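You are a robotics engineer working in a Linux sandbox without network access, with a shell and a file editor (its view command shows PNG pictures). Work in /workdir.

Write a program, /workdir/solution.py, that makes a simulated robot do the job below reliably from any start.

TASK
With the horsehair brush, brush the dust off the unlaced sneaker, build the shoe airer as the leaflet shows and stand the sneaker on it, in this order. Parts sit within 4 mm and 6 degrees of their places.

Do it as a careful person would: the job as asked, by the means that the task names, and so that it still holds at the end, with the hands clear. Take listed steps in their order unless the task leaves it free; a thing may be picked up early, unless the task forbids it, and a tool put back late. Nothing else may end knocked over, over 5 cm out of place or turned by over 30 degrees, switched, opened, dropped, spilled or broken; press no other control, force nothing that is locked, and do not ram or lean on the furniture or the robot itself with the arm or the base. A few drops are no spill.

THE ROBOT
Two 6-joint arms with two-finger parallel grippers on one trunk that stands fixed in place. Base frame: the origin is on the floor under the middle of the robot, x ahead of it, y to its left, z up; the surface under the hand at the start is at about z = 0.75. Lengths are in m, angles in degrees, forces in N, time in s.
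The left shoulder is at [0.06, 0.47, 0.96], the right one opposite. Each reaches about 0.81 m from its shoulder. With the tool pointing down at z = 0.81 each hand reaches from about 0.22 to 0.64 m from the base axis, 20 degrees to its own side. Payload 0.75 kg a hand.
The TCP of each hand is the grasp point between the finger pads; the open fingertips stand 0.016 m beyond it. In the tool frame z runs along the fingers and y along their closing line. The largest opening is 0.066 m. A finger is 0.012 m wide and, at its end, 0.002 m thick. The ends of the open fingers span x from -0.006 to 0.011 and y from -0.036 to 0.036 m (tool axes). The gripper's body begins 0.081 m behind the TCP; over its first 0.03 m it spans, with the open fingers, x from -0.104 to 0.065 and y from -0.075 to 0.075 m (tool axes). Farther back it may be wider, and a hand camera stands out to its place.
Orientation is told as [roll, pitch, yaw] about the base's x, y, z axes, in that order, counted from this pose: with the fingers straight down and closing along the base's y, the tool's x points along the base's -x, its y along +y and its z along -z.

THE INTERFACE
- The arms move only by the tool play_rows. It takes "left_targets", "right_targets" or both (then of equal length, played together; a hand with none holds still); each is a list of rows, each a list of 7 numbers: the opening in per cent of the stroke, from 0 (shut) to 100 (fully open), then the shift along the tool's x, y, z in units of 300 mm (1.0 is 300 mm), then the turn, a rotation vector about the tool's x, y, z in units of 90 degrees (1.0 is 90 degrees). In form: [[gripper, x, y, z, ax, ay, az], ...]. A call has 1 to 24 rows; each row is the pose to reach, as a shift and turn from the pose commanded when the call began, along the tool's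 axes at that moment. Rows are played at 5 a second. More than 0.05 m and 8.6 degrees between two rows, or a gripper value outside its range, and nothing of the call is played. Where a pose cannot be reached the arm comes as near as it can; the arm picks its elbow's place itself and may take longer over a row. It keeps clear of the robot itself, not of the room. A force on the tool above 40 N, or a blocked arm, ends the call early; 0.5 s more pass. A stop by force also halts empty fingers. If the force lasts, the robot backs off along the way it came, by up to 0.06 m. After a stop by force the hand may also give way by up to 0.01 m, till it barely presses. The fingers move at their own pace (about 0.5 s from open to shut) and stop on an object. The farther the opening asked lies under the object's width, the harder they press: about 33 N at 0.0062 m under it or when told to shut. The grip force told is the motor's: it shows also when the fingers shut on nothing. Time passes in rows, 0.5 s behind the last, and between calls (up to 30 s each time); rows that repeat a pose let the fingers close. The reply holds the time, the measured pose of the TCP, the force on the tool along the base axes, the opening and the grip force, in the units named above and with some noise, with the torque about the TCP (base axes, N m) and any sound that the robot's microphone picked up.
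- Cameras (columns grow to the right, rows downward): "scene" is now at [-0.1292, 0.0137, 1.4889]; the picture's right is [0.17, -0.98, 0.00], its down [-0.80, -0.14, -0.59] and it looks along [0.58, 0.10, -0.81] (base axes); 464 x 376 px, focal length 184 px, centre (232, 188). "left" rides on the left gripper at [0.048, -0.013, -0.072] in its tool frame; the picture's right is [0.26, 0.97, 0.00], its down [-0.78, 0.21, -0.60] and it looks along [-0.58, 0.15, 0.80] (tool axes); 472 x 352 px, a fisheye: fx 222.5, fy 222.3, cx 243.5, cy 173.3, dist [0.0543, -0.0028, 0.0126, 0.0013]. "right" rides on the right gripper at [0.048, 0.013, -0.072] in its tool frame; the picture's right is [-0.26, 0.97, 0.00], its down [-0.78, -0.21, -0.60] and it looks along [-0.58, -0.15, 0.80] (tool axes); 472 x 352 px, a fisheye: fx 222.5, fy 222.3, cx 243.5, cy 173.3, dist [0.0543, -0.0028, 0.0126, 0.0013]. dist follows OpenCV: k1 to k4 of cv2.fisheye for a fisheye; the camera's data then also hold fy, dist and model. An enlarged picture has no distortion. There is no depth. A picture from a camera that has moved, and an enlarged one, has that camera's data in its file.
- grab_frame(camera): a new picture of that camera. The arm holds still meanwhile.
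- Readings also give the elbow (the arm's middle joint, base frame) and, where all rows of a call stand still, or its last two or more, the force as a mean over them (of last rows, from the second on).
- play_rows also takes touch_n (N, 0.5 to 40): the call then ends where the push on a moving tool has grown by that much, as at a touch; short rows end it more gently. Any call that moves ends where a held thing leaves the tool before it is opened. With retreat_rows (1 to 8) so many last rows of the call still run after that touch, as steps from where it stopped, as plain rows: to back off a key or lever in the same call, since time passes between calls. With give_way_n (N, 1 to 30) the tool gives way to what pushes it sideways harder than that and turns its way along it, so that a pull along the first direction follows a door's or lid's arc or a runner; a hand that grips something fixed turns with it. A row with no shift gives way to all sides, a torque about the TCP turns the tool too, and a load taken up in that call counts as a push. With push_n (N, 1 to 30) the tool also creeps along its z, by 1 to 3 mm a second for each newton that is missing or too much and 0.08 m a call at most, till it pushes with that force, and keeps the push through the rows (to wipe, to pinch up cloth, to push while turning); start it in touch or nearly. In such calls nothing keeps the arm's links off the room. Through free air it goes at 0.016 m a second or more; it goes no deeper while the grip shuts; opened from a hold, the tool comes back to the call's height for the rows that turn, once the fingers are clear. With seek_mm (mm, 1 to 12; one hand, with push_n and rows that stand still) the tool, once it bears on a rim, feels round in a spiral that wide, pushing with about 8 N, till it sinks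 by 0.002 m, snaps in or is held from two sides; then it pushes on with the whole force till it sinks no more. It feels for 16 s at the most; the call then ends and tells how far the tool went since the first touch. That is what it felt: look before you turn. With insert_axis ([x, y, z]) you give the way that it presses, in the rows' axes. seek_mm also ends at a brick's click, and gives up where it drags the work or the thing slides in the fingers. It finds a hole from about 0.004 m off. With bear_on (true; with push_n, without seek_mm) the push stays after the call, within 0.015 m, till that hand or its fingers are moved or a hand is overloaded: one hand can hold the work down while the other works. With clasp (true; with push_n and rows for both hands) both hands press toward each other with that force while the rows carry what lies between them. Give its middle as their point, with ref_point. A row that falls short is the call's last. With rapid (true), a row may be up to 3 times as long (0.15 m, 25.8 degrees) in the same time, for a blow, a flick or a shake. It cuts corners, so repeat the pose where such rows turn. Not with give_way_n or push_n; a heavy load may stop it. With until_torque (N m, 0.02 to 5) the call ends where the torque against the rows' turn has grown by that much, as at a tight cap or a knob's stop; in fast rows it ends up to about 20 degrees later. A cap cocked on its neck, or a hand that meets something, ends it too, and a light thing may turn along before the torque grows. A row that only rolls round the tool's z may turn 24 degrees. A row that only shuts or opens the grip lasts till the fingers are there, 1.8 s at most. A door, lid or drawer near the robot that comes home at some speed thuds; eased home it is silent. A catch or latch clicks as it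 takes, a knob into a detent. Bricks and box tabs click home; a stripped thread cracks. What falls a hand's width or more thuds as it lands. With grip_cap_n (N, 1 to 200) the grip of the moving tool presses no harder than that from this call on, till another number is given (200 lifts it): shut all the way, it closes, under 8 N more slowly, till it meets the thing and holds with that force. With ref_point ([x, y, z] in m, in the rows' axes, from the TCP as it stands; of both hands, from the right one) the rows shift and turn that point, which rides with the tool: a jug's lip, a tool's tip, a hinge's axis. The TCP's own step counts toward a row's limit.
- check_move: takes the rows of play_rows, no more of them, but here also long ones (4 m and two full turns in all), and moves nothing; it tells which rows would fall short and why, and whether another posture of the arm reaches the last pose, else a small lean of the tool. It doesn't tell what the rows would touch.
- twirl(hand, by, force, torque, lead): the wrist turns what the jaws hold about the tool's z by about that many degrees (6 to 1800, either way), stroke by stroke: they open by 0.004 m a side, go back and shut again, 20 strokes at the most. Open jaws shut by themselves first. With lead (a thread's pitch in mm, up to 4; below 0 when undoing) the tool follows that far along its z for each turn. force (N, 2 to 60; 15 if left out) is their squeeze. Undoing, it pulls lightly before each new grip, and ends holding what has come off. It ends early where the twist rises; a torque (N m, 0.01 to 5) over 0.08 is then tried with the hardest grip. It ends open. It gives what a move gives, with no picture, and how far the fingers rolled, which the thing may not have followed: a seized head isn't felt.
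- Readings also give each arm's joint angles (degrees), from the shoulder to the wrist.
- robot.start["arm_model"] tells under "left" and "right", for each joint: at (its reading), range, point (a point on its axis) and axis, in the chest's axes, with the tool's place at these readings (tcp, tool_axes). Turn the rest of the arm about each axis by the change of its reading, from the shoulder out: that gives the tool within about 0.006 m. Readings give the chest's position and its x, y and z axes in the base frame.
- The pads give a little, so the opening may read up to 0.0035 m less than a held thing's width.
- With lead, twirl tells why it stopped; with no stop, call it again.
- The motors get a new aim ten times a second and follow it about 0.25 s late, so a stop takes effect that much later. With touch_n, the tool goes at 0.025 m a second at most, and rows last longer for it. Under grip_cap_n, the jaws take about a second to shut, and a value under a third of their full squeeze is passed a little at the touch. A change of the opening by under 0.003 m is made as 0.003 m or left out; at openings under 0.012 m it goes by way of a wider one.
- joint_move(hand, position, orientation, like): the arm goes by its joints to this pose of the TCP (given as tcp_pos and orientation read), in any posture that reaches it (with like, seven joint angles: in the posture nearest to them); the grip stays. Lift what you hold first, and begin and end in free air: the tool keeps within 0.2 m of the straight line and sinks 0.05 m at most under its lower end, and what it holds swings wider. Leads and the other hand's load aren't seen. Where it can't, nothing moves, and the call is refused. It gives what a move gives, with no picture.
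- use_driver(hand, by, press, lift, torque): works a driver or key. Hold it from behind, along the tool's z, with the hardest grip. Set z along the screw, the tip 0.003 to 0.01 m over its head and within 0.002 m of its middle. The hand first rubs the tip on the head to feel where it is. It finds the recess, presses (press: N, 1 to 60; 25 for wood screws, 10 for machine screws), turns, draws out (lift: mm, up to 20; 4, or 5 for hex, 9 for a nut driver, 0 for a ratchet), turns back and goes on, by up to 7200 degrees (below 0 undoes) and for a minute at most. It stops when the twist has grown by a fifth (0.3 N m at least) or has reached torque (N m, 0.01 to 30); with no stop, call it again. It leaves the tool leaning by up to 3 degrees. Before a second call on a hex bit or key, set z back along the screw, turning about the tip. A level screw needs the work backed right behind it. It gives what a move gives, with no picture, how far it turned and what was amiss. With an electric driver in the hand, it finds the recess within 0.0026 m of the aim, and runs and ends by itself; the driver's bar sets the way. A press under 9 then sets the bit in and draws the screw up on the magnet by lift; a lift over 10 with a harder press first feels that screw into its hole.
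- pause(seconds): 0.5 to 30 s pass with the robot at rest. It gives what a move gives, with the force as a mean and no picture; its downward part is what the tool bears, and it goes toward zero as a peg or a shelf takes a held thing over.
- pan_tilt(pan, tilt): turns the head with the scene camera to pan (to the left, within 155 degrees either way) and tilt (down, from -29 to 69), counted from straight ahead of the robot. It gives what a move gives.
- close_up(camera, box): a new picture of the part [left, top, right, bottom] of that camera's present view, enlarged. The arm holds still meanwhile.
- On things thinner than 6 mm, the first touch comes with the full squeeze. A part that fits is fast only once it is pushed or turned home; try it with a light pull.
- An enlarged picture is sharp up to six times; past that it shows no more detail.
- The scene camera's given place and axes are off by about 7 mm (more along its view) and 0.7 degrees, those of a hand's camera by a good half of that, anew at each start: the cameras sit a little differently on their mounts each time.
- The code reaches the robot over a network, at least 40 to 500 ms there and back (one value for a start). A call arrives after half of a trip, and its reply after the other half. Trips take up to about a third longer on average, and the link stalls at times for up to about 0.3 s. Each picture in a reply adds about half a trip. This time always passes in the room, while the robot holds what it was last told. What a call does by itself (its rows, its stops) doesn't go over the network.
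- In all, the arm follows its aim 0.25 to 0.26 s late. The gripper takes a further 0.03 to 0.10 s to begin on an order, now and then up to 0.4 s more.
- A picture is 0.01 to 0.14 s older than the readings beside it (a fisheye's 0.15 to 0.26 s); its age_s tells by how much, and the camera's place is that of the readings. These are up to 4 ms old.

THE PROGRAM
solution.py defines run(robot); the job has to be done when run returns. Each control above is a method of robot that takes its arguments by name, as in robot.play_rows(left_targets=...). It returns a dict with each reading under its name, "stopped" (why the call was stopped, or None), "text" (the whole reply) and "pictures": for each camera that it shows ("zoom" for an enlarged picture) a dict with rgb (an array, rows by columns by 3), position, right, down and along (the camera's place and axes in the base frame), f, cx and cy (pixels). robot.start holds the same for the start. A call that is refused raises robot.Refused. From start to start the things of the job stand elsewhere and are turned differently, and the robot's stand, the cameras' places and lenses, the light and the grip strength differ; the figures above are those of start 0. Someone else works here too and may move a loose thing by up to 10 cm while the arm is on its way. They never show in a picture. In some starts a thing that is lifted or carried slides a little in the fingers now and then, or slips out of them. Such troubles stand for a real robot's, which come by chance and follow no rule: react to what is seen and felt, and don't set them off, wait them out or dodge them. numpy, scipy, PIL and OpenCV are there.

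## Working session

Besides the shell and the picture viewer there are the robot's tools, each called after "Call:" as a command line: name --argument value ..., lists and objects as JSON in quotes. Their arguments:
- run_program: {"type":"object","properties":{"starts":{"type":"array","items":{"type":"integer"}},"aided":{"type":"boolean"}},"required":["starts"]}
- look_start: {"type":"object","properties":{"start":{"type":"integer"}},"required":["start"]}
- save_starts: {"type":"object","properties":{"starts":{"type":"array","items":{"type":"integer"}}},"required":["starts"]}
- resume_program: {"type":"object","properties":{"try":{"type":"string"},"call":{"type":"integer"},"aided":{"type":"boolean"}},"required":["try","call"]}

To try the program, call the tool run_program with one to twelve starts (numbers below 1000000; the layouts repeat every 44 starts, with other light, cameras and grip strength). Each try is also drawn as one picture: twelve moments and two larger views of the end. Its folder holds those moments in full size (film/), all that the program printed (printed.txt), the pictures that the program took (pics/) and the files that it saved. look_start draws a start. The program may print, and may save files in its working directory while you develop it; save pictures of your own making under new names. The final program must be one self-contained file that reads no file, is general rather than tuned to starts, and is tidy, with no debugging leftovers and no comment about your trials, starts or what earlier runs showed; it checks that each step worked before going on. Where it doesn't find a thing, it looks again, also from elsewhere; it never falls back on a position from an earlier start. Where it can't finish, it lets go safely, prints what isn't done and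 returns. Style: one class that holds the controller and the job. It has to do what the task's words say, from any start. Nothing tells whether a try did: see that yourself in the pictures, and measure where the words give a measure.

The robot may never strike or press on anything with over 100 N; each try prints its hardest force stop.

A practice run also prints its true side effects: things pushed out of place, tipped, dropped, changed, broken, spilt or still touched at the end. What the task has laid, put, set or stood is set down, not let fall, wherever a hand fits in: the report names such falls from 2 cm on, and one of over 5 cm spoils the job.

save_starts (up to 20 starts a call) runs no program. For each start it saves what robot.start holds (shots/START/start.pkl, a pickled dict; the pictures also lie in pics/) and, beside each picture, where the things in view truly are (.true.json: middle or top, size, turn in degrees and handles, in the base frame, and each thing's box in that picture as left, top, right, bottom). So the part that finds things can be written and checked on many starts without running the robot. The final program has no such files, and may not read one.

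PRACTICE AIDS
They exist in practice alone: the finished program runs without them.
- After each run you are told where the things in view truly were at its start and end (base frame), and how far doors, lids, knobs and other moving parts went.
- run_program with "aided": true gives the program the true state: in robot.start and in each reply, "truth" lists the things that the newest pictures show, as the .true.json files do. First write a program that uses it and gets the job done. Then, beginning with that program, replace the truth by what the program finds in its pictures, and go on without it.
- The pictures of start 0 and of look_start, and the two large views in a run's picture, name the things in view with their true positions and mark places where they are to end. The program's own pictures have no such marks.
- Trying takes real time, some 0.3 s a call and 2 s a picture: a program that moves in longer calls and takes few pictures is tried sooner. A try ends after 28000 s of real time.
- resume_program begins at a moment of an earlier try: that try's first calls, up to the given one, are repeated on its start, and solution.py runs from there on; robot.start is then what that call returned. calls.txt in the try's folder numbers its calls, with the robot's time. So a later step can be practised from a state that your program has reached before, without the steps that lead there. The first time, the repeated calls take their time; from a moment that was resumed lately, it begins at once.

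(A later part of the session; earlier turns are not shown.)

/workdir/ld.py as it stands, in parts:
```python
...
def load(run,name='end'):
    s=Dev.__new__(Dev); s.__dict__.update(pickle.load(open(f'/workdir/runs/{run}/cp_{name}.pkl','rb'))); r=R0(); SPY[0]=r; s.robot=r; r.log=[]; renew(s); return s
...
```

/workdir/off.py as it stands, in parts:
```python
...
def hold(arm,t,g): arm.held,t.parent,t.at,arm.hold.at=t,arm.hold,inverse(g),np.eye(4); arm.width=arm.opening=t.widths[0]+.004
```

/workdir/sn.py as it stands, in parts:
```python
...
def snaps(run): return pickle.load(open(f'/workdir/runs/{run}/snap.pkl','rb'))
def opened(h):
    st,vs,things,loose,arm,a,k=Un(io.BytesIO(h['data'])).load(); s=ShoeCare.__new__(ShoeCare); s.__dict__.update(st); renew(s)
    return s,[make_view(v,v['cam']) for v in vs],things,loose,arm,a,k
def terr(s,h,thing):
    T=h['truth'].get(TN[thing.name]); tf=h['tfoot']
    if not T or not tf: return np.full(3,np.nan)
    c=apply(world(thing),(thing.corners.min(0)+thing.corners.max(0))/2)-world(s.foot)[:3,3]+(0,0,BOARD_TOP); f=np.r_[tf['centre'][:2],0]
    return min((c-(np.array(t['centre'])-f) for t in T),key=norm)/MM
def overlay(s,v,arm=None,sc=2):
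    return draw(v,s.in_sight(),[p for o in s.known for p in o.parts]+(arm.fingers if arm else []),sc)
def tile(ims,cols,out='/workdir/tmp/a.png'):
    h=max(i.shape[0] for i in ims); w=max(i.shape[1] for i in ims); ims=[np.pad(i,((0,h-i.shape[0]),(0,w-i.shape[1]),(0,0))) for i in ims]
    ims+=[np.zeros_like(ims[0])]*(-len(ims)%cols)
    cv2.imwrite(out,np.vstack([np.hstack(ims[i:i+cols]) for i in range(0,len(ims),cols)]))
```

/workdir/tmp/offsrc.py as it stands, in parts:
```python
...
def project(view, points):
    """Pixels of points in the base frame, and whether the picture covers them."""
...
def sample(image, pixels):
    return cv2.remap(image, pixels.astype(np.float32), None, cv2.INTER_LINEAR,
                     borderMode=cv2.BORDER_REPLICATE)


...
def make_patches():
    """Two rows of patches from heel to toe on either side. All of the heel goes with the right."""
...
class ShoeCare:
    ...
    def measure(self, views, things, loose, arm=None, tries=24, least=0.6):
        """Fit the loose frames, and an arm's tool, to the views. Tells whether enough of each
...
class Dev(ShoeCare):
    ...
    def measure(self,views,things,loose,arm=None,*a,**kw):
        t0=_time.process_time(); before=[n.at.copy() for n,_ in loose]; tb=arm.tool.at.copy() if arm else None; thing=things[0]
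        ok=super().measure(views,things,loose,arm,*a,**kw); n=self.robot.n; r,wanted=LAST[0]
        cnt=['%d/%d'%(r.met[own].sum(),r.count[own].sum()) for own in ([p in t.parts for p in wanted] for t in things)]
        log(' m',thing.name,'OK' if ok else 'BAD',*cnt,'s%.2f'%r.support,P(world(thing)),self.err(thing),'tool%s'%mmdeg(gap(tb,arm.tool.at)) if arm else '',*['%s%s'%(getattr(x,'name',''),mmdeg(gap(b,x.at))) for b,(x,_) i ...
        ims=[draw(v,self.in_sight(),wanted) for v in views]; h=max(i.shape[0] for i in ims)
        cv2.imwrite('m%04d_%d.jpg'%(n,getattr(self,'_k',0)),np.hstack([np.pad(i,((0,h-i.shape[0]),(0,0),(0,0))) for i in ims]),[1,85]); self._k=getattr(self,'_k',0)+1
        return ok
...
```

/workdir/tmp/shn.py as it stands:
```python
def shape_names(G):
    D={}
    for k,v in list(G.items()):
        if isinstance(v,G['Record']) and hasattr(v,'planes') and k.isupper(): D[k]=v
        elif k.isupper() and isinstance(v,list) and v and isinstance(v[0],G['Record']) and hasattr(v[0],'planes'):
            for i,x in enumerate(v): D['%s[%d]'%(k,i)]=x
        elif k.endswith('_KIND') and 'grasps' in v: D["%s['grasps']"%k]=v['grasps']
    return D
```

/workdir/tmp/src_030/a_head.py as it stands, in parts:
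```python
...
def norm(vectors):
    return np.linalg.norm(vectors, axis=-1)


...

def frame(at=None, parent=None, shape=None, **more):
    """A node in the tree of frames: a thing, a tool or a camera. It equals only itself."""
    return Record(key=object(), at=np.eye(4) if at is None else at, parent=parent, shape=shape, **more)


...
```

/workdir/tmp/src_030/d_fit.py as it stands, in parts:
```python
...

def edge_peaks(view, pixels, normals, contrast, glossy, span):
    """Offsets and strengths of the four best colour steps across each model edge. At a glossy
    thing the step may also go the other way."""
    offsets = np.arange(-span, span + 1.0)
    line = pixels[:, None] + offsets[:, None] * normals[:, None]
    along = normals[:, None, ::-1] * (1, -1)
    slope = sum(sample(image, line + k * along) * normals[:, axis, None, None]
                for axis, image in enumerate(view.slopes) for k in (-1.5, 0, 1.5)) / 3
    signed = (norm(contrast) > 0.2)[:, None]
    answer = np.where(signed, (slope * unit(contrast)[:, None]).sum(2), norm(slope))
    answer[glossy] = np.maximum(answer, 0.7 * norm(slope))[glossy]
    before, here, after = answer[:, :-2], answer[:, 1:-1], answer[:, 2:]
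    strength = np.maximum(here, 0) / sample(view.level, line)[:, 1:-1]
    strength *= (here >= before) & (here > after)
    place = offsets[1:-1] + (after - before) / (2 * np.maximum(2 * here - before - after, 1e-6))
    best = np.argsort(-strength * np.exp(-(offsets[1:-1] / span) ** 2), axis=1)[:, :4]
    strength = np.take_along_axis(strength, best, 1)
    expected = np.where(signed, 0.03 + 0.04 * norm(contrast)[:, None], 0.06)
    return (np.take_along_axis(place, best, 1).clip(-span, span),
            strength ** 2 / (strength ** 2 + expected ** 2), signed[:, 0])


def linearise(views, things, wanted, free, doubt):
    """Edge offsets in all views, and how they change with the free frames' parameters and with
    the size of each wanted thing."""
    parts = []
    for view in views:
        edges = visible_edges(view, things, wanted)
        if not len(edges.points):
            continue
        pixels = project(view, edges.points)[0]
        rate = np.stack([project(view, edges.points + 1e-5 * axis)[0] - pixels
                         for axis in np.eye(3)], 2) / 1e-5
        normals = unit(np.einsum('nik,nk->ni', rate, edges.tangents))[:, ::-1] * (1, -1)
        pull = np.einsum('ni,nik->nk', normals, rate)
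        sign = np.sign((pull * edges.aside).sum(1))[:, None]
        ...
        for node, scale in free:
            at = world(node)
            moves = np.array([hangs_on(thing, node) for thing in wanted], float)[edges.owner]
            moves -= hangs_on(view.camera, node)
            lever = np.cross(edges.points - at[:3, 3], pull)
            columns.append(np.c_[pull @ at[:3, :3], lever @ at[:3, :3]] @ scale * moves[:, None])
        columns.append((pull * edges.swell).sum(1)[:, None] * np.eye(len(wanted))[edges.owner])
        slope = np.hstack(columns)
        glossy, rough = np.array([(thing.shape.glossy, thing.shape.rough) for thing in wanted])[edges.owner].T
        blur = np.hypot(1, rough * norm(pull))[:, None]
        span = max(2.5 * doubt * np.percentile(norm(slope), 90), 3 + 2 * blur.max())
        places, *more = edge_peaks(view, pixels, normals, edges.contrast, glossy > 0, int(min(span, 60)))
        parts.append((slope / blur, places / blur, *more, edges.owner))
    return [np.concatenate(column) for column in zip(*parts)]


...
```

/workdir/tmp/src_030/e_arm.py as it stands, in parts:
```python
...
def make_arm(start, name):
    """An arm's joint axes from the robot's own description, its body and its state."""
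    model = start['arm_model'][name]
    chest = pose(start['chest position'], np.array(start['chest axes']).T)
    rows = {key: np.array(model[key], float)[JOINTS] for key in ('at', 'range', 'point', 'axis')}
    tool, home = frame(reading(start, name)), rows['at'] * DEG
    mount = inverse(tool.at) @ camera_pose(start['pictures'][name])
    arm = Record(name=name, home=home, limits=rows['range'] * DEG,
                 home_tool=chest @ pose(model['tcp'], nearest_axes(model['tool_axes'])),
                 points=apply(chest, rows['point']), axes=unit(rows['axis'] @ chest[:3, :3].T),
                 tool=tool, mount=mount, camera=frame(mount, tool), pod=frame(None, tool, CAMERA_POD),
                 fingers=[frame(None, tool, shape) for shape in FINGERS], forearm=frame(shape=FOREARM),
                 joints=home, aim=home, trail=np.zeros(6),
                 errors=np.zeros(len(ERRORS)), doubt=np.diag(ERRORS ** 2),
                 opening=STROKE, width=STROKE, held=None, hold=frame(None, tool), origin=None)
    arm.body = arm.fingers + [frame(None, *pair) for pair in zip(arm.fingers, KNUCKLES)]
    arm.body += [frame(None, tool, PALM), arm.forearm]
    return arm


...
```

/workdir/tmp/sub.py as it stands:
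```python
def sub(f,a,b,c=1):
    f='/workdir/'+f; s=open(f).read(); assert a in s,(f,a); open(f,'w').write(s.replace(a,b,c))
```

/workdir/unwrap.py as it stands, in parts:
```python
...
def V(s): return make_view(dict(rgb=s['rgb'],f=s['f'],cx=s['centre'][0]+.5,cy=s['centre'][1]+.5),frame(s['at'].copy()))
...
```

View /workdir/tmp/a.png

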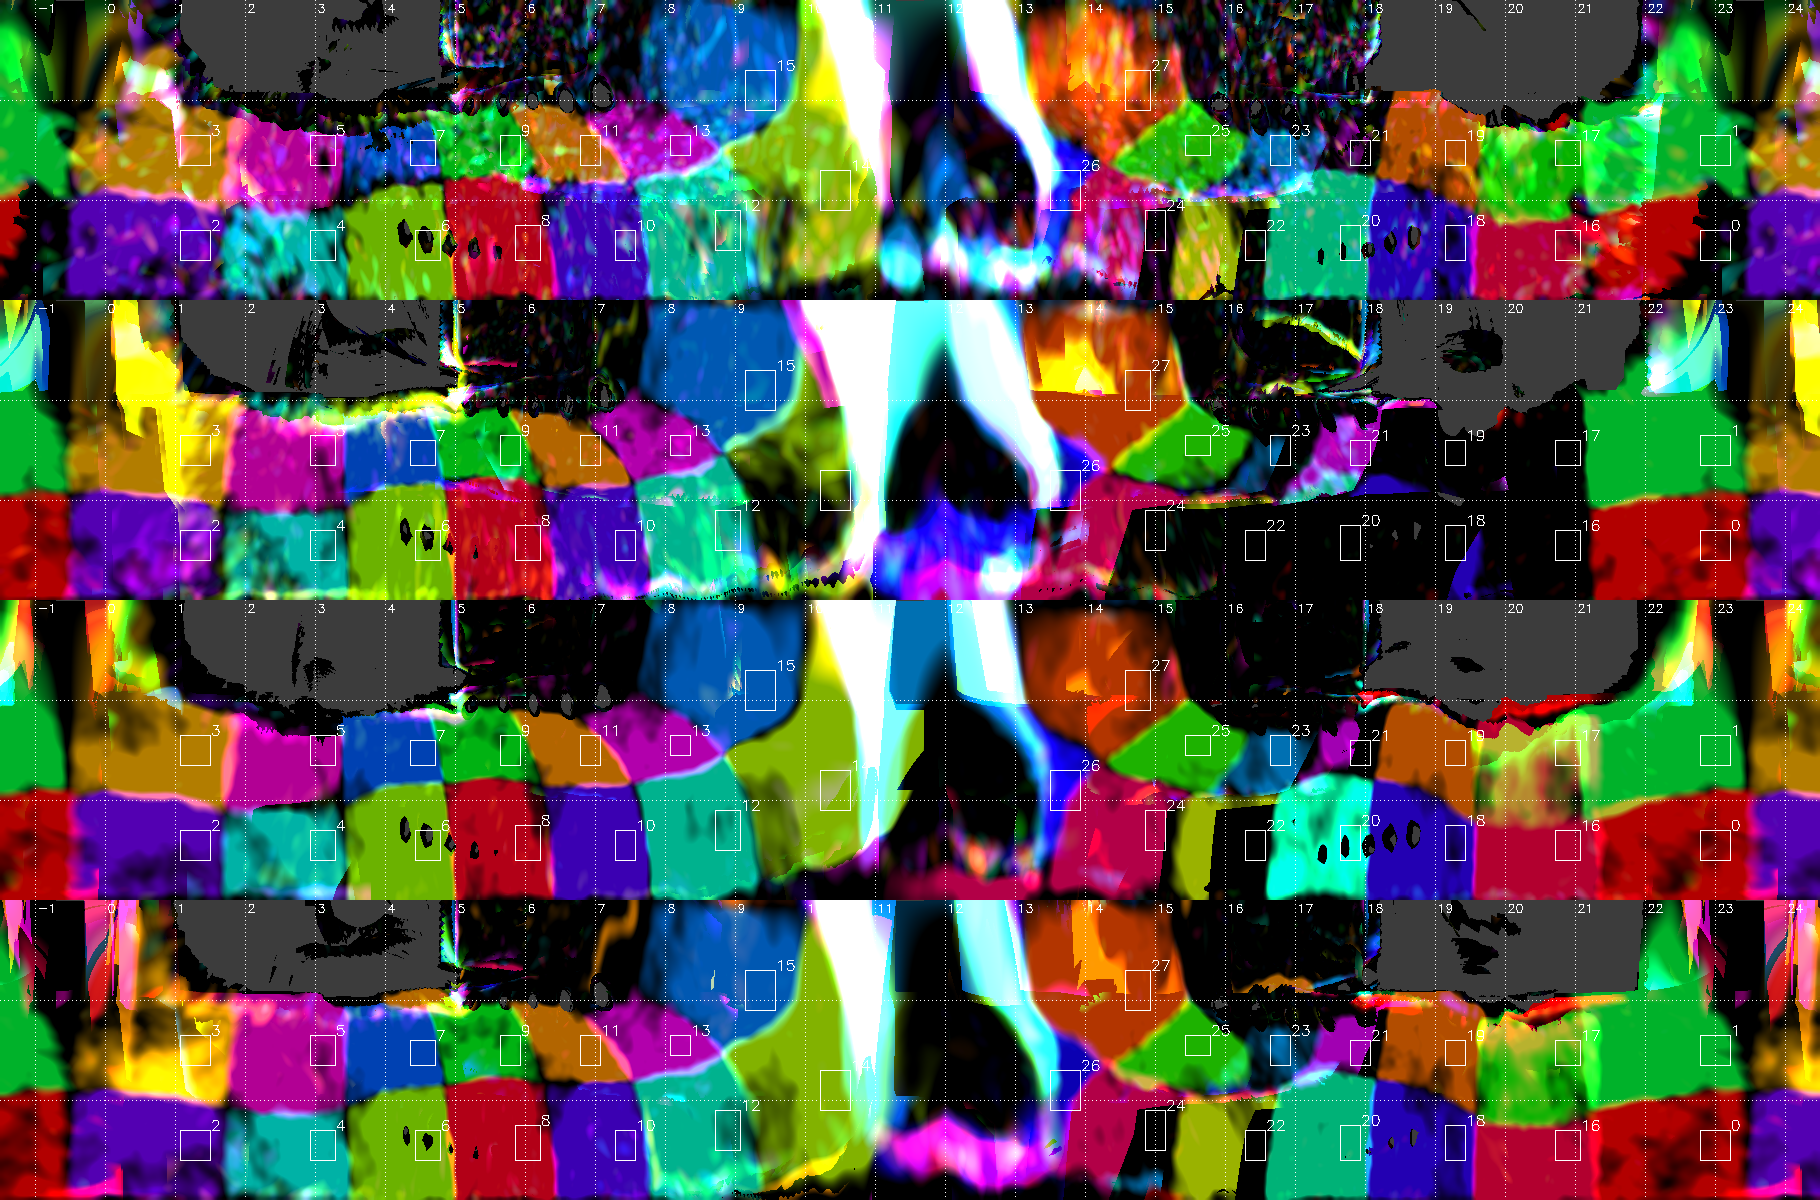

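```bash
cd /workdir; cat > tmp/b5.py <<'E'
from unwrap import *
ps=make_patches(); ims=[]
for a in sys.argv[1:]:
    run,p=a.split(':'); p=int(p)
    HV=[e for e in pickle.load(open(f'/workdir/runs/{run}/hv.pkl','rb')) if e['kind']=='hue' and e['patch']==p]
    e=HV[0]; v=V(e); im=np.ascontiguousarray(e['rgb'][:,:,::-1])
    px=project(v,ps[p].spots)[0]; c=sample(v.rgb,px).reshape(-1,3); print(a,np.percentile(c.mean(1),[10,50,90]).round())
    for q in px.reshape(-1,2): im[int(round(q[1])),int(round(q[0]))]=(0,0,255)
    ims.append(im)
tile(ims,4)
E
./py tmp/b5.py 030_start107:16 030_start107:17 030_start107:20 030_start107:22 030_start61:17 030_start61:21 030_start100:21 030_start97:23 030_start61:26 030_start97:26 030_start107:14 030_start107:24
```

```text
030_start107:16 [ 92. 101. 110.]
030_start107:17 [55. 65. 74.]
030_start107:20 [ 71.  85. 139.]
030_start107:22 [ 89. 103. 115.]
030_start61:17 [ 78. 123. 139.]
030_start61:21 [ 82.  98. 168.]
030_start100:21 [ 78.  89. 143.]
030_start97:23 [150. 170. 183.]
030_start61:26 [126. 147. 171.]
030_start97:26 [115. 143. 172.]
030_start107:14 [125. 143. 155.]
030_start107:24 [ 91. 114. 153.]
```

View /workdir/tmp/a.png

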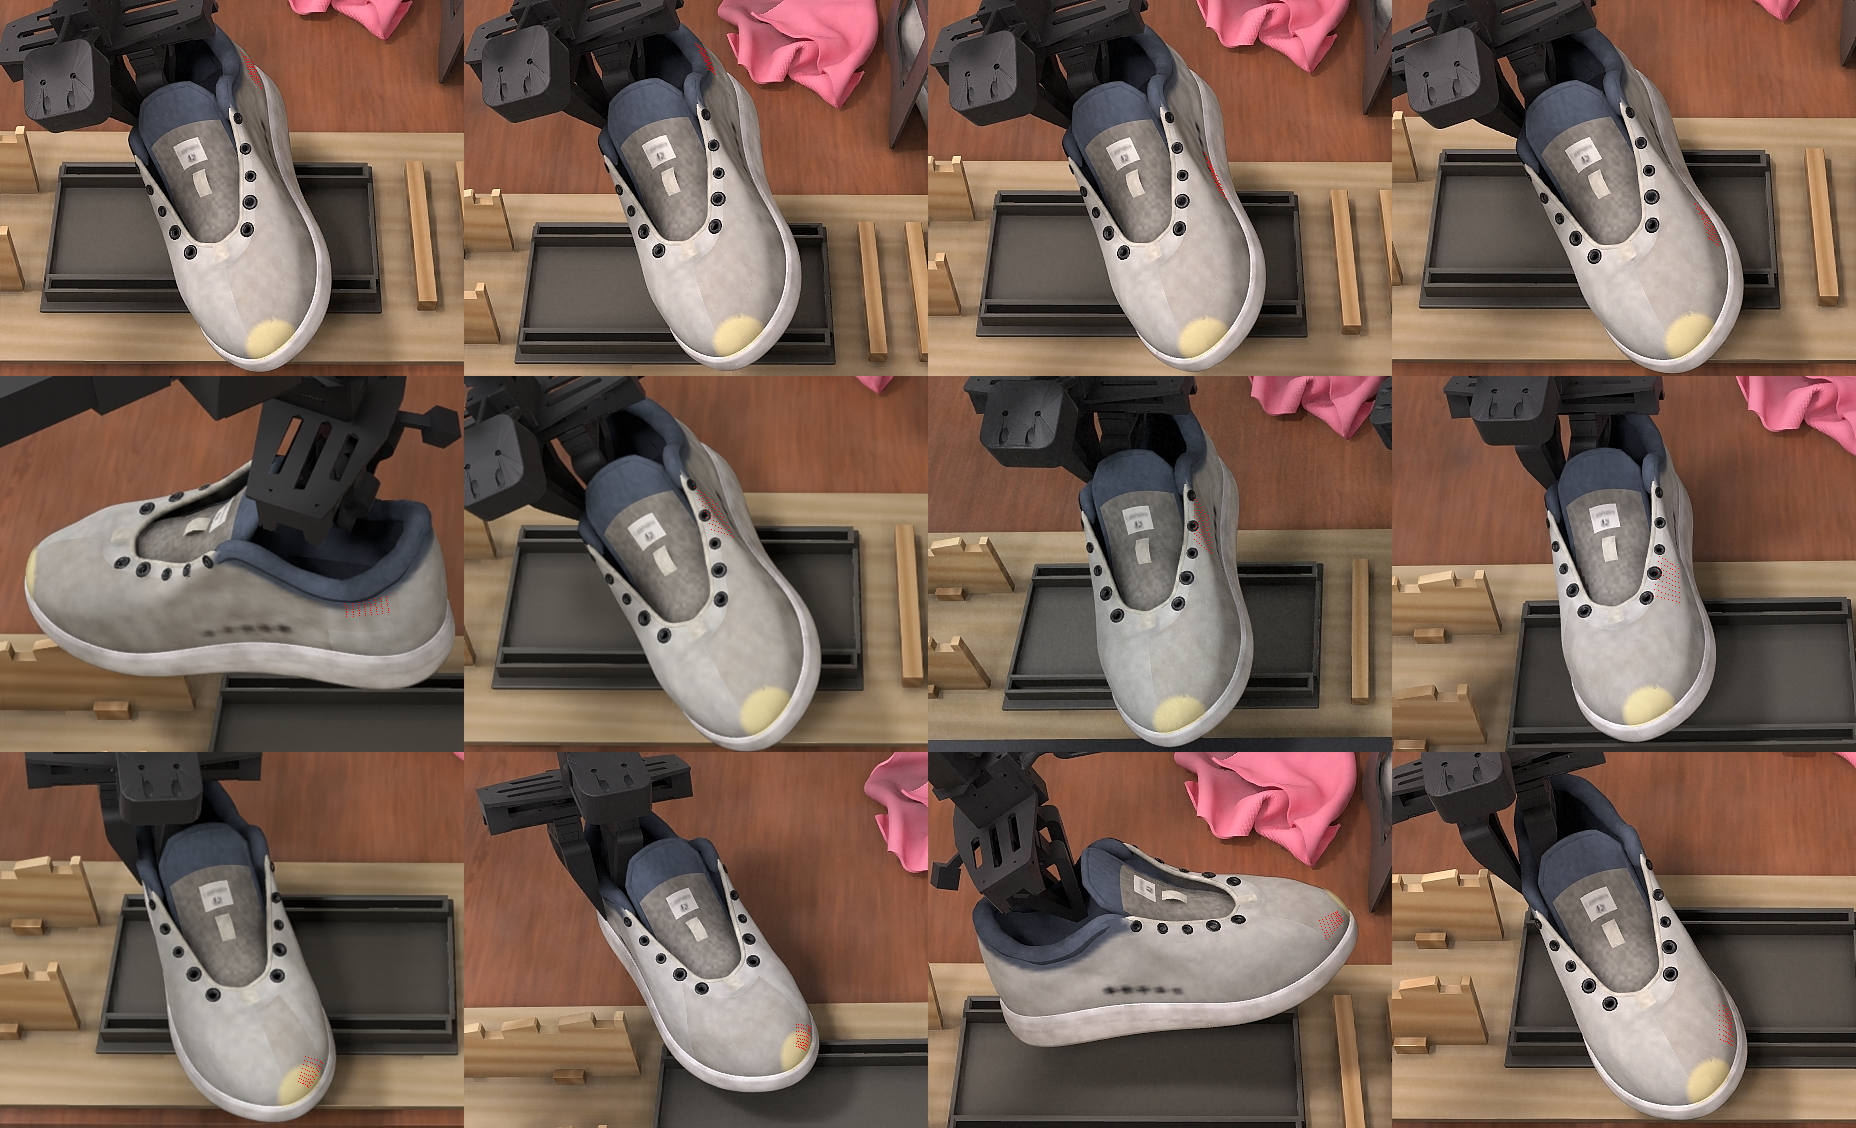

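```bash
cd /workdir; sed -n '/^#8[0-4][0-9] /p' runs/030_start61/dev.txt | cut -c1-250 | head -50; cat > tmp/b3.py <<'E'
from sn import *
S=snaps(sys.argv[1])
ims=[]
for n in map(int,sys.argv[2:]):
    h=[h for h in S if h['n']==n][0]
    s,vs,things,loose,arm,a,k=opened(h)
    ims+=[overlay(s,v,arm,2) for v in vs]
tile(ims,2)
E
./py tmp/b3.py 030_start61 824
```

```text
#800  picked w=13.7
#800 PUT slat left (0 22 50.4 y0.2)
#803  m slat OK 124/136 324/416 s0.96 (413 115 856.8 y0.7) TRUE(4 25 864 y-89 t0) err(-0.1 -0.1 0.2) tool[ 0.5 -0.2  0.1 -0.  -0.1  0.1] [-0.3  0.2 -0.5 -0.2 -0.2 -0. ] foot[-0.4  0.2  0.   0.   0.  -0.1] 0.5s
#803   off place [ 3.9  2.6 50.3  0.  -0.5  0.7] F [ 2 -1  2]
#806  m slat OK 114/125 607/722 s0.96 (409 111 827.5 y-0.1) TRUE(0 21 835 y-90 t0) err(-0.4 -0.2 -0.1) tool[ 0.6 -0.3 -0.6 -0.  -0.   0. ] [ 0.3  0.1  0.1 -0.1 -0.1  0. ] foot[ 0.3 -0.   0.   0.   0.   0. ] 0.5s
#806   off place [-0.5 -1.5 21.1  0.   0.  -0. ] F [2 0 3]
#809  m slat OK 111/120 568/691 s0.97 (411 112 806.7 y-0.2) TRUE(2 22 814 y-90 t0) err(-0.4 0.1 0.1) tool[-1.1 -0.1 -0.2 -0.  -0.4 -0.1] [-1.3 -0.   0.2  0.   0.5 -0.1] foot[ 0.3 -0.   0.   0.   0.   0. ] 0.5s
#809   off place [ 1.5 -0.3  0.2 -0.2 -0.  -0.2] F [1 0 6]
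#813  m slat OK 77/77 s1.00 (410 112 806.4 y-0.1) TRUE(1 22 814 y-90 t0) err(-0.5 0.2 -0.1)  slat[ 0.4 -0.2  0.   0.   0.  -0.1] 0.2s
#813 RELEASED slat off [ 0.4 -0.2  0.   0.   0.  -0.1] misplaced [0.4 0.3 0. ] TRUE(1 22 814 y-90 t0) err(-0.5 0.2 -0.1) t=1801
#814  m slat OK 79/81 s0.86 (409 -166 756.0 y-0.2) TRUE(0 -256 763 y-90 t0) err(-1.1 -0.4 0.4)  slat[-0.1 -0.   0.   0.   0.   0. ] 0.1s
#814 PICK slat right cost 6.3 grasp [-18.   0.  24.   0. -30.   0.] lean -10 t=1801
#816  m slat OK 57/60 s0.93 (409 -166 756.0 y-0.2) TRUE(0 -256 763 y-90 t0) err(-1.1 -0.5 0.4) tool[-1.3 -0.3 -0.6 -0.3  0.  -0.4] slat[ 0.  -0.1 -0.  -0.   0.  -0.1] 0.1s
#818  m slat OK 65/75 s0.91 (409 -166 756.0 y-0.2) TRUE(0 -256 763 y-90 t0) err(-0.4 0.1 0.4) tool[-0.1  0.5  1.3  0.1  0.1  0. ] slat[ 0.7  0.6  0.  -0.  -0.   0.1] 0.1s
#821  picked w=14.0
#821 PUT slat right (0 -22 56.5 y0.2)
#824  m slat BAD 59/102 257/357 s0.34 (409 67 859.0 y-0.2) TRUE(0 -23 867 y-90 t2) err(-1.0 -0.0 -0.5) tool[0. 0. 0. 0. 0. 0.] [0. 0. 0. 0. 0. 0.] foot[0. 0. 0. 0. 0. 0.] 0.4s
#824  m slat BAD 57/100 258/358 s0.34 (409 67 859.0 y-0.2) TRUE(0 -23 867 y-90 t2) err(-1.0 -0.0 -0.5) tool[0. 0. 0. 0. 0. 0.] [0. 0. 0. 0. 0. 0.] foot[0. 0. 0. 0. 0. 0.] 0.6s
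#824  m slat BAD 53/101 258/357 s0.33 (399 67 854.3 y-0.3) TRUE(0 -23 867 y-90 t2) err(-8.0 -0.0 -5.7) tool[0. 0. 0. 0. 0. 0.] [0. 0. 0. 0. 0. 0.] foot[0. 0. 0. 0. 0. 0.] 0.6s
#824  m slat BAD 43/98 254/357 s0.22 (416 67 866.7 y-0.0) TRUE(0 -23 867 y-90 t2) err(3.8 0.0 6.7) tool[0. 0. 0. 0. 0. 0.] [0. 0. 0. 0. 0. 0.] foot[0. 0. 0. 0. 0. 0.] 0.6s
#824  m slat BAD 4/58 198/281 s0.33 (389 67 853.1 y-0.6) TRUE(0 -23 867 y-90 t2) err(-16.4 -0.0 -8.1) tool[0. 0. 0. 0. 0. 0.] [0. 0. 0. 0. 0. 0.] foot[0. 0. 0. 0. 0. 0.] 0.5s
#824  m slat BAD 31/94 256/362 s0.30 (420 67 876.5 y0.2) TRUE(0 -23 867 y-90 t2) err(5.8 0.1 15.1) tool[0. 0. 0. 0. 0. 0.] [0. 0. 0. 0. 0. 0.] foot[0. 0. 0. 0. 0. 0.] 0.6s
#824  m slat BAD 59/102 257/357 s0.34 (409 67 859.0 y-0.2) TRUE(0 -23 867 y-90 t2) err(-1.0 -0.0 -0.5) tool[0. 0. 0. 0. 0. 0.] [0. 0. 0. 0. 0. 0.] foot[0. 0. 0. 0. 0. 0.] 0.4s
#824 TROUBLE RuntimeError('the slat has shifted in the fingers') watch_load<watch_load<put<put<carry<bring<install<build_airer t=1818
#824 CHECKPOINT t2
#824 RECOVER
#824 PUT slat right (-0 -110 68.6 y0.2)
#827  m slat BAD 44/109 201/270 s0.22 (412 -19 870.6 y-0.2) TRUE(3 -110 879 y-90 t2) err(-1.0 1.1 -1.0) tool[0. 0. 0. 0. 0. 0.] [0. 0. 0. 0. 0. 0.] foot[0. 0. 0. 0. 0. 0.] 0.2s
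#827  m slat BAD 43/102 203/271 s0.25 (412 -19 870.6 y-0.2) TRUE(3 -110 879 y-90 t2) err(-1.0 1.1 -1.0) tool[0. 0. 0. 0. 0. 0.] [0. 0. 0. 0. 0. 0.] foot[0. 0. 0. 0. 0. 0.] 0.4s
#827  m slat BAD 32/103 200/270 s0.25 (402 -19 865.9 y-0.2) TRUE(3 -110 879 y-90 t2) err(-8.1 1.2 -6.1) tool[0. 0. 0. 0. 0. 0.] [0. 0. 0. 0. 0. 0.] foot[0. 0. 0. 0. 0. 0.] 0.4s
#827  m slat BAD 35/107 200/276 s0.29 (419 -19 878.2 y-0.2) TRUE(3 -110 879 y-90 t2) err(3.8 1.1 6.2) tool[0. 0. 0. 0. 0. 0.] [0. 0. 0. 0. 0. 0.] foot[0. 0. 0. 0. 0. 0.] 0.4s
#827  m slat BAD 9/39 199/306 s0.29 (392 -19 864.8 y-0.1) TRUE(3 -110 879 y-90 t2) err(-16.4 1.2 -8.5) tool[0. 0. 0. 0. 0. 0.] [0. 0. 0. 0. 0. 0.] foot[0. 0. 0. 0. 0. 0.] 0.4s
#827  m slat BAD 40/80 199/280 s0.50 (423 -19 888.0 y-0.3) TRUE(3 -110 879 y-90 t2) err(5.9 1.1 14.7) tool[0. 0. 0. 0. 0. 0.] [0. 0. 0. 0. 0. 0.] foot[0. 0. 0. 0. 0. 0.] 0.4s
#827  m slat BAD 44/109 201/270 s0.22 (412 -19 870.6 y-0.2) TRUE(3 -110 879 y-90 t2) err(-1.0 1.1 -1.0) tool[0. 0. 0. 0. 0. 0.] [0. 0. 0. 0. 0. 0.] foot[0. 0. 0. 0. 0. 0.] 0.2s
#833  m slat OK 75/75 s1.00 (411 -19 824.6 y-0.2) TRUE(2 -109 833 y-90 t0) err(-0.7 -0.6 -0.9)  slat[ 1.6  0.1  0.   0.   0.  -0.2] 0.1s
#833 RELEASED slat off [ 1.6  0.1  0.   0.   0.  -0.2] misplaced [1.7 0.3 0. ] TRUE(2 -109 833 y-90 t0) err(-0.7 -0.6 -0.9) t=1843
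#834  m foot OK 553/623 s0.88 (409 90 756.0 y-0.2)   foot[-0.2 -0.1  0.   0.   0.   0. ] 0.3s
#835  m side OK 136/168 s0.70 (352 90 760.0 y-0.1) TRUE(-58 1 798 y-90 t0) err(0.3 -0.8 0.9)  side[-0.1 -0.1  0.   0.   0.  -0. ] 0.3s
#836  m side OK 109/144 s0.63 (468 90 760.0 y-0.1) TRUE(58 1 798 y-90 t0) err(0.6 -0.8 0.9)  side[-0.  -0.2  0.   0.   0.  -0.2] 0.2s
#837  m slat OK 81/81 s1.00 (409 -209 756.0 y-0.1) TRUE(0 -299 763 y-90 t0) err(-1.0 -0.3 0.4)  slat[0.1 0.  0.  0.  0.  0. ] 0.1s
#838  m slat OK 77/80 s0.96 (409 157 800.4 y0.2) TRUE(0 67 808 y-90 t0) err(-0.3 -0.4 -0.2)  slat[ 0.   0.1  0.   0.   0.  -0.1] 0.2s
#839  m slat OK 77/77 s1.00 (410 112 806.4 y-0.1) TRUE(1 22 814 y-90 t0) err(-0.3 0.3 -0.1)  slat[0.3 0.1 0.  0.  0.  0. ] 0.3s
#840  m slat OK 75/75 s1.00 (411 -19 824.6 y-0.3) TRUE(2 -109 833 y-90 t0) err(-0.4 -0.6 -0.9)  slat[ 0.2 -0.   0.   0.   0.  -0.1] 0.2s
#841  m slat OK 79/80 s0.99 (409 -252 756.0 y-0.1) TRUE(0 -342 763 y-90 t0) err(-1.0 -0.3 0.4)  slat[ 0.1 -0.   0.   0.   0.  -0. ] 0.1s
#842  m heel stop OK 116/120 s0.97 (412 201 794.3 y-0.1) TRUE(2 111 816 y-90 t0) err(0.3 -0.5 -0.8)  heel stop[-0.1  0.1  0.   0.   0.  -0.1] 0.2s
#843  m brush OK 126/139 s0.91 (572 6 750.1 y-85.1) TRUE(163 -84 771 y-85 t0) err(-0.7 -0.1 -0.1)  brush[ 0.1 -0.1 -0.   0.   0.   0.1] 0.1s
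#844  m sneaker OK 181/358 s0.36 (603 307 750.0 y-90.1) TRUE(192 219 814 y-90 t0) err(1.8 -0.7 -1.5)  sneaker[-0.2 -0.2  0.   0.   0.   0. ] 0.1s
#845  m foot OK 556/622 s0.90 (410 90 756.0 y-0.2)   foot[ 0.  -0.1  0.   0.   0.   0. ] 0.2s
#846  m slat OK 78/78 s1.00 (411 -19 824.6 y-0.2) TRUE(2 -109 833 y-90 t0) err(-0.4 -0.5 -0.9)  slat[-0.   0.1  0.   0.   0.  -0. ] 0.1s
#846 PICK slat left cost 2.6 grasp [  1.   0.  23.   0. -10.   0.] lean -10 t=1843
```

View /workdir/tmp/a.png

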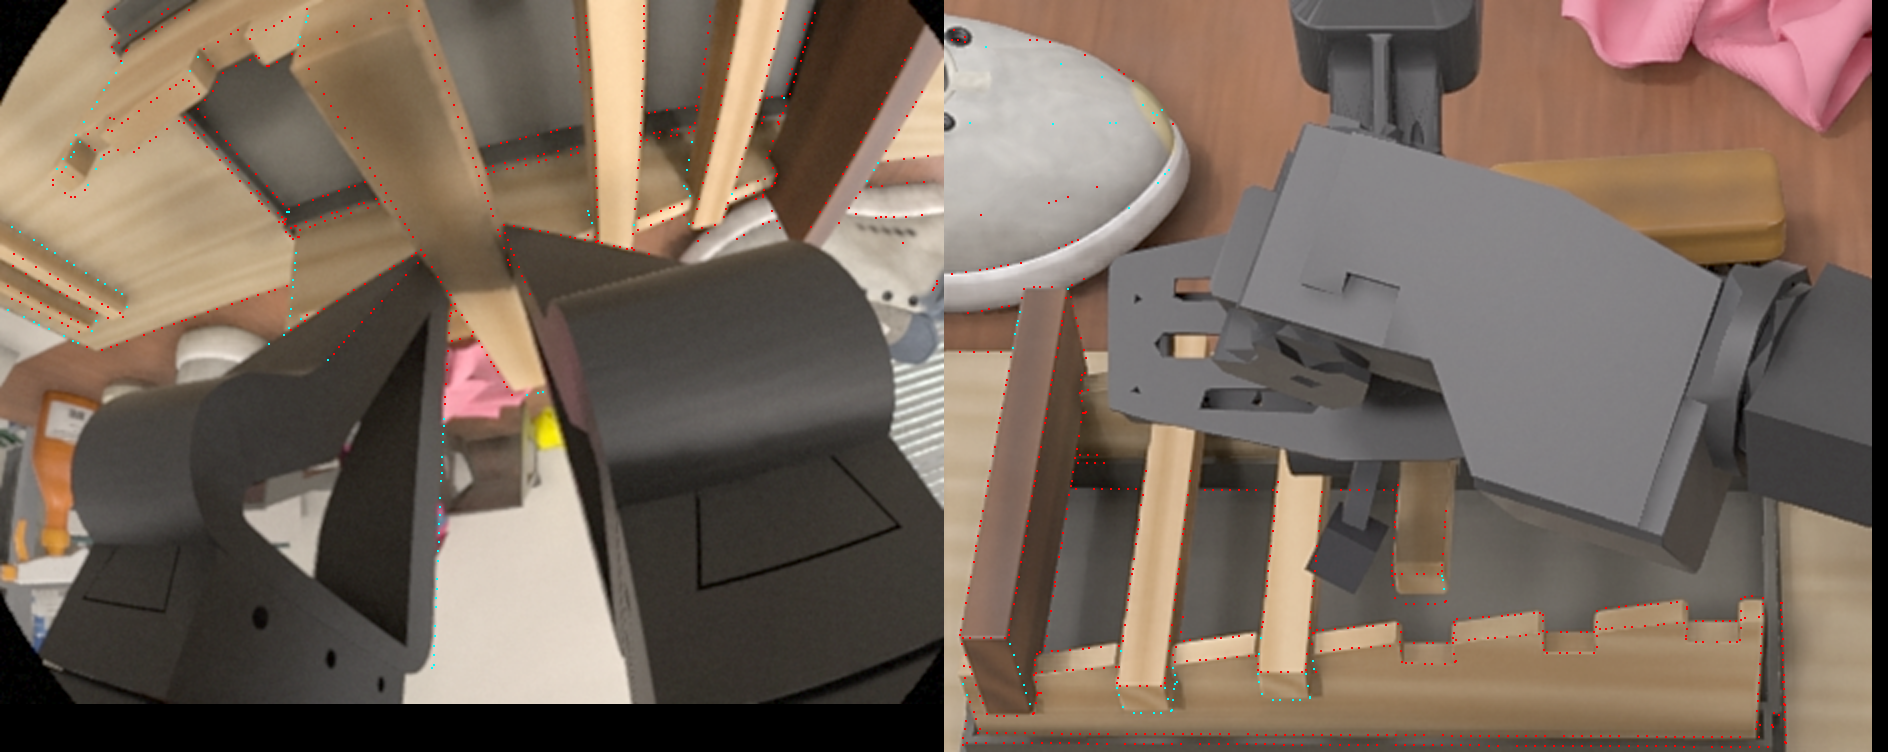

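```bash
cd /workdir; cat tmp/st.py; cat > /tmp/e.py <<'E'
from sub import sub
sub('src/a_head.py','''def frame(at=None, parent=None, shape=None, **more):
    """A node in the tree of frames: a thing, a tool or a camera. It equals only itself."""
    return Record(key=object(), at=np.eye(4) if at is None else at, parent=parent, shape=shape, **more)
''','''def frame(at=None, parent=None, shape=None, shades=False, **more):
    """A node in the tree of frames: a thing, a tool or a camera. It equals only itself.
    shades tells that what hangs on it may lie in deep shadow."""
    return Record(key=object(), at=np.eye(4) if at is None else at, parent=parent, shape=shape,
                  shades=shades, **more)
''')
sub('src/d_fit.py','''        glossy, rough = np.array([(thing.shape.glossy, thing.shape.rough) for thing in wanted])[edges.owner].T
        blur = np.hypot(1, rough * norm(pull))[:, None]
        span = max(2.5 * doubt * np.percentile(norm(slope), 90), 3 + 2 * blur.max())
        places, *more = edge_peaks(view, pixels, normals, edges.contrast, glossy > 0, int(min(span, 60)))
''','''        blur = np.hypot(1, rough[edges.owner] * norm(pull))[:, None]
        span = int(min(max(2.5 * doubt * np.percentile(norm(slope), 90), 3 + 2 * blur.max()), 60))
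        places, *more = edge_peaks(view, pixels, normals, edges.contrast, vague[edges.owner], span)
''')
sub('src/d_fit.py','''    parts = []
    for view in views:
        edges = visible''','''    parts, rough = [], np.array([thing.shape.rough for thing in wanted])
    vague = np.array([thing.shape.glossy or bool(thing.parent and thing.parent.shades) for thing in wanted])
    for view in views:
        edges = visible''')
sub('src/d_fit.py','''def edge_peaks(view, pixels, normals, contrast, glossy, span):
    """Offsets and strengths of the four best colour steps across each model edge. At a glossy
    thing the step may also go the other way."""''','''def edge_peaks(view, pixels, normals, contrast, vague, span):
    """Offsets and strengths of the four best colour steps across each model edge. Where gloss or
    shadow leave the colour vague, the step may also go the other way."""''')
sub('src/d_fit.py','answer[glossy] = np.maximum(answer, 0.7 * norm(slope))[glossy]','answer[vague] = np.maximum(answer, 0.7 * norm(slope))[vague]')
sub('src/e_arm.py','held=None, hold=frame(None, tool), origin=None)','held=None, hold=frame(None, tool, shades=True),\n                 origin=None)')
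E
PYTHONPATH=tmp python3 /tmp/e.py; cat off.py
```

```text
# feasibility of stations: layouts x sides x brush grasps
from ld import *
import itertools
for k in eval(sys.argv[1]):
  for side in eval(sys.argv[2]):
    for tilt in eval(sys.argv[3]):
        s=world_of(k); L,R=s.arms; K=s.sneaker; t0=time.process_time()
        g=grasps_along(shift(z=18*MM),[38],[tilt],[])[0]; hold(R,s.brush,g.at); put_arm(s,R,drawn_in(R,world(s.board)@shift(-.02,-.31,.17)@DOWN))
        pg=min(PINCHES[-side],key=COST); hold(L,K,pg.at); put_arm(s,L,drawn_in(L,s.tool_for(L,world(s.board)@shift(.15,.2,.09)@spin(z=90*side))))
        out=[]
        for p in [p for p in s.patches if p.side==side]:
            try:
                w=s.station(p); L.joints=w.joints; set_body(L,L.joints,L.width); z=true_forward(R,w.postures[0])[0]
                cl=min(who(s,R,q,R.width,K.parts)[0][0] for q in w.postures); out.append('%.1f(c%.0f y%.0f t%.0f z%.0f e%.0f)'%(w.cost,cl,yaw_of(w.at),math.acos(min(1,w.at[2,2]))/DEG,apply(w.at,K.corners)[:,2].min()/MM-756,math.asin(-z[2,2])/DEG))
            except RuntimeError: out.append('FAIL')
        print(k,'side',side,'tilt',tilt,' '.join(out),'%.0fs'%(time.process_time()-t0),flush=True)
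# offline ShoeCare with things at their true places: s=world_of(layout)
import glob,json,pickle,sys,time,warnings; warnings.simplefilter("ignore")
_src=''.join(open(f).read() for f in sorted(glob.glob('/workdir/src/[a-y]_*.py')))+open('/workdir/wrap.py').read()
open('/workdir/tmp/offsrc.py','w').write(_src); exec(compile(_src,'/workdir/tmp/offsrc.py','exec'))
class R0:
    n=0
def put_arm(s,arm,at):
    arm.joints=joints_for(arm,at); set_body(arm,arm.joints,arm.width)
def world_of(k):
    r=R0(); r.start=pickle.load(open(f'/workdir/shots/{k}/start.pkl','rb')); SPY[0]=r; s=ShoeCare(r); T={}
    for f in sorted(glob.glob(f'/workdir/shots/{k}/pics/*.true.json'),key=lambda f:'scene' not in f):
        D={}
        for t in json.load(open(f))['things']: D.setdefault(t['name'],[]).append(t)
        for n,v in D.items():
            if len(v)>len(T.get(n,[])): T[n]=v
    s.board.at=shift(*T['airer foot'][0]['centre'][:2],BOARD_TOP); s.known=[s.board,s.foot]+s.sides
    for t,x,y in zip(s.known[1:],(0,-.05,.05),(0,.275,.275)): t.parent,t.at=s.board,shift(x,y)
    s.head.at=shift(-.13,.01,1.49); s.room.append(frame(None,s.board,KEEP_OUT))
    for ts,n,o in ((s.slats,'airer slat',90),([s.heel_stop],'heel stop',90),([s.brush],'horsehair brush',0),([s.sneaker],'unlaced sneaker',0)):
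        for t,x in zip(ts,T.get(n,[])): t.at=shift(*x['centre'][:2],.756 if 'a' in n[:1] or n[:4]=='heel' else .75)@spin(z=x['yaw']+o); s.known.append(t)
    for a in s.arms: put_arm(s,a,PARKED[a.name])
    return s
def hold(arm,t,g): arm.held,t.parent,t.at,arm.hold.at=t,arm.hold,inverse(g),np.eye(4); arm.width=arm.opening=t.widths[0]+.004
```

```bash
cd /workdir; cat >> sn.py <<'E'
def patch_frames(s,shades=True):
    seen=set()
    def walk(o):
        if id(o) in seen: return
        seen.add(id(o))
        if isinstance(o,Record):
            if hasattr(o,'parent') and not hasattr(o,'shades'): o.shades=False
            for v in o.__dict__.values(): walk(v)
        elif isinstance(o,(list,tuple)):
            for v in o: walk(v)
    walk(list(s.__dict__.values()))
    for a in s.arms: a.hold.shades=shades
E
cat > tmp/b6.py <<'E'
from sn import *
res=[]
for run in sys.argv[1:]:
    S=snaps(run); seen=set()
    for h in S:
        if h['caller']!='watch_load' or h['n'] in seen: continue
        seen.add(h['n'])
        if h['name'] in('brush',) or h['name']=='sneaker' and len(seen)%3: continue
        row=[]
        for sh in (False,True):
            s,vs,things,loose,arm,a,k=opened(h); patch_frames(s,sh)
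            ok=s.measure(vs,things,loose,arm,24,0.0); r,wanted=LAST[0]; own=[p in things[0].parts for p in wanted]
            share=r.met[own].sum()/max(r.count[own].sum(),20)
            row+=[min(share,r.support+.1)/things[0].sharpness,norm(terr(s,h,things[0]))]
        res.append((h['name'],run,h['n'],*row))
for name in ('slat','heel stop','side','sneaker'):
    R=np.array([r[3:] for r in res if r[0]==name])
    if len(R): print(name,len(R),'q',np.percentile(R[:,0],[0,5,50]),np.percentile(R[:,2],[0,5,50]),'err',np.nanpercentile(R[:,1],[50,90,100]),np.nanpercentile(R[:,3],[50,90,100]))
print([r for r in res if min(r[3],r[5])<.7])
E
(./py tmp/b6.py 030_start61 030_start100 029_start223 > tmp/o1.txt 2>&1 &); ./py tmp/b6.py 030_start107 030_start97 029_start231; sleep 20; cat tmp/o1.txt
```

```text
slat 51 q [0.78 0.85 0.96] [0.89 0.91 0.99] err [1.16 2.4  3.71] [1.17 2.32 3.76]
heel stop 18 q [0.96 1.02 1.08] [0.96 1.02 1.08] err [1.53 2.43 3.12] [1.53 2.43 3.12]
side 18 q [0.78 0.78 0.87] [0.89 0.91 1.02] err [1.24 2.11 2.47] [1.37 2.19 2.62]
sneaker 88 q [0.13 0.74 1.01] [0.19 0.73 1.01] err [ 2.38  4.63 28.29] [ 2.28  4.49 32.67]
[('sneaker', '030_start107', 646, np.float64(0.6996950476892909), np.float64(3.9931164276314433), np.float64(0.7119157932172463), np.float64(3.9876078506233665)), ('sneaker', '030_start97', 80, np.float64(0.1343484102104792), np.float64(28.288628562189242), np.float64(0.19239307384934146), np.float64(32.67473793650457)), ('sneaker', '030_start97', 441, np.float64(0.9084175887368874), np.float64(3.408799262208842), np.float64(0.69608053116299), np.float64(1.9669015934854805)), ('sneaker', '029_start231', 489, np.float64(0.6728343145500422), np.float64(5.8956511808856185), np.float64(0.6691584277791175), np.float64(5.9467558482008505))]
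slat 41 q [0.35 0.75 0.93] [0.77 0.9  0.99] err [0.99 1.95 3.75] [1.02 1.56 3.65]
heel stop 9 q [1.03 1.03 1.1 ] [1.03 1.03 1.1 ] err [0.95 1.48 1.97] [0.95 1.48 1.97]
side 12 q [0.78 0.78 0.88] [0.92 0.93 0.99] err [1.16 1.83 2.49] [1.25 2.05 2.54]
sneaker 83 q [0.65 0.71 0.95] [0.65 0.7  0.96] err [2.07 3.86 6.71] [2.1  3.86 6.69]
[('sneaker', '030_start61', 579, np.float64(0.6909374787253542), np.float64(5.11405467196446), np.float64(0.6932374340049584), np.float64(5.1809031587734005)), ('slat', '030_start61', 824, np.float64(0.4731664024202688), np.float64(0.3696315345043022), np.float64(0.970873786407767), np.float64(0.26181815035646155)), ('slat', '030_start61', 827, np.float64(0.3451215014983648), np.float64(1.3895867979730938), np.float64(0.7734113712374582), np.float64(1.3683103398257994)), ('sneaker', '029_start223', 433, np.float64(0.6949602122015915), np.float64(3.937908916172692), np.float64(0.7639257294429709), np.float64(3.9876410480191486)), ('sneaker', '029_start223', 554, np.float64(0.6799417192812045), np.float64(3.906904080791374), np.float64(0.6738708110733366), np.float64(3.9224468554960623)), ('sneaker', '029_start223', 695, np.float64(0.6495040151157299), np.float64(3.247356875127657), np.float64(0.651735987676265), np.float64(3.2566825999216444))]
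```

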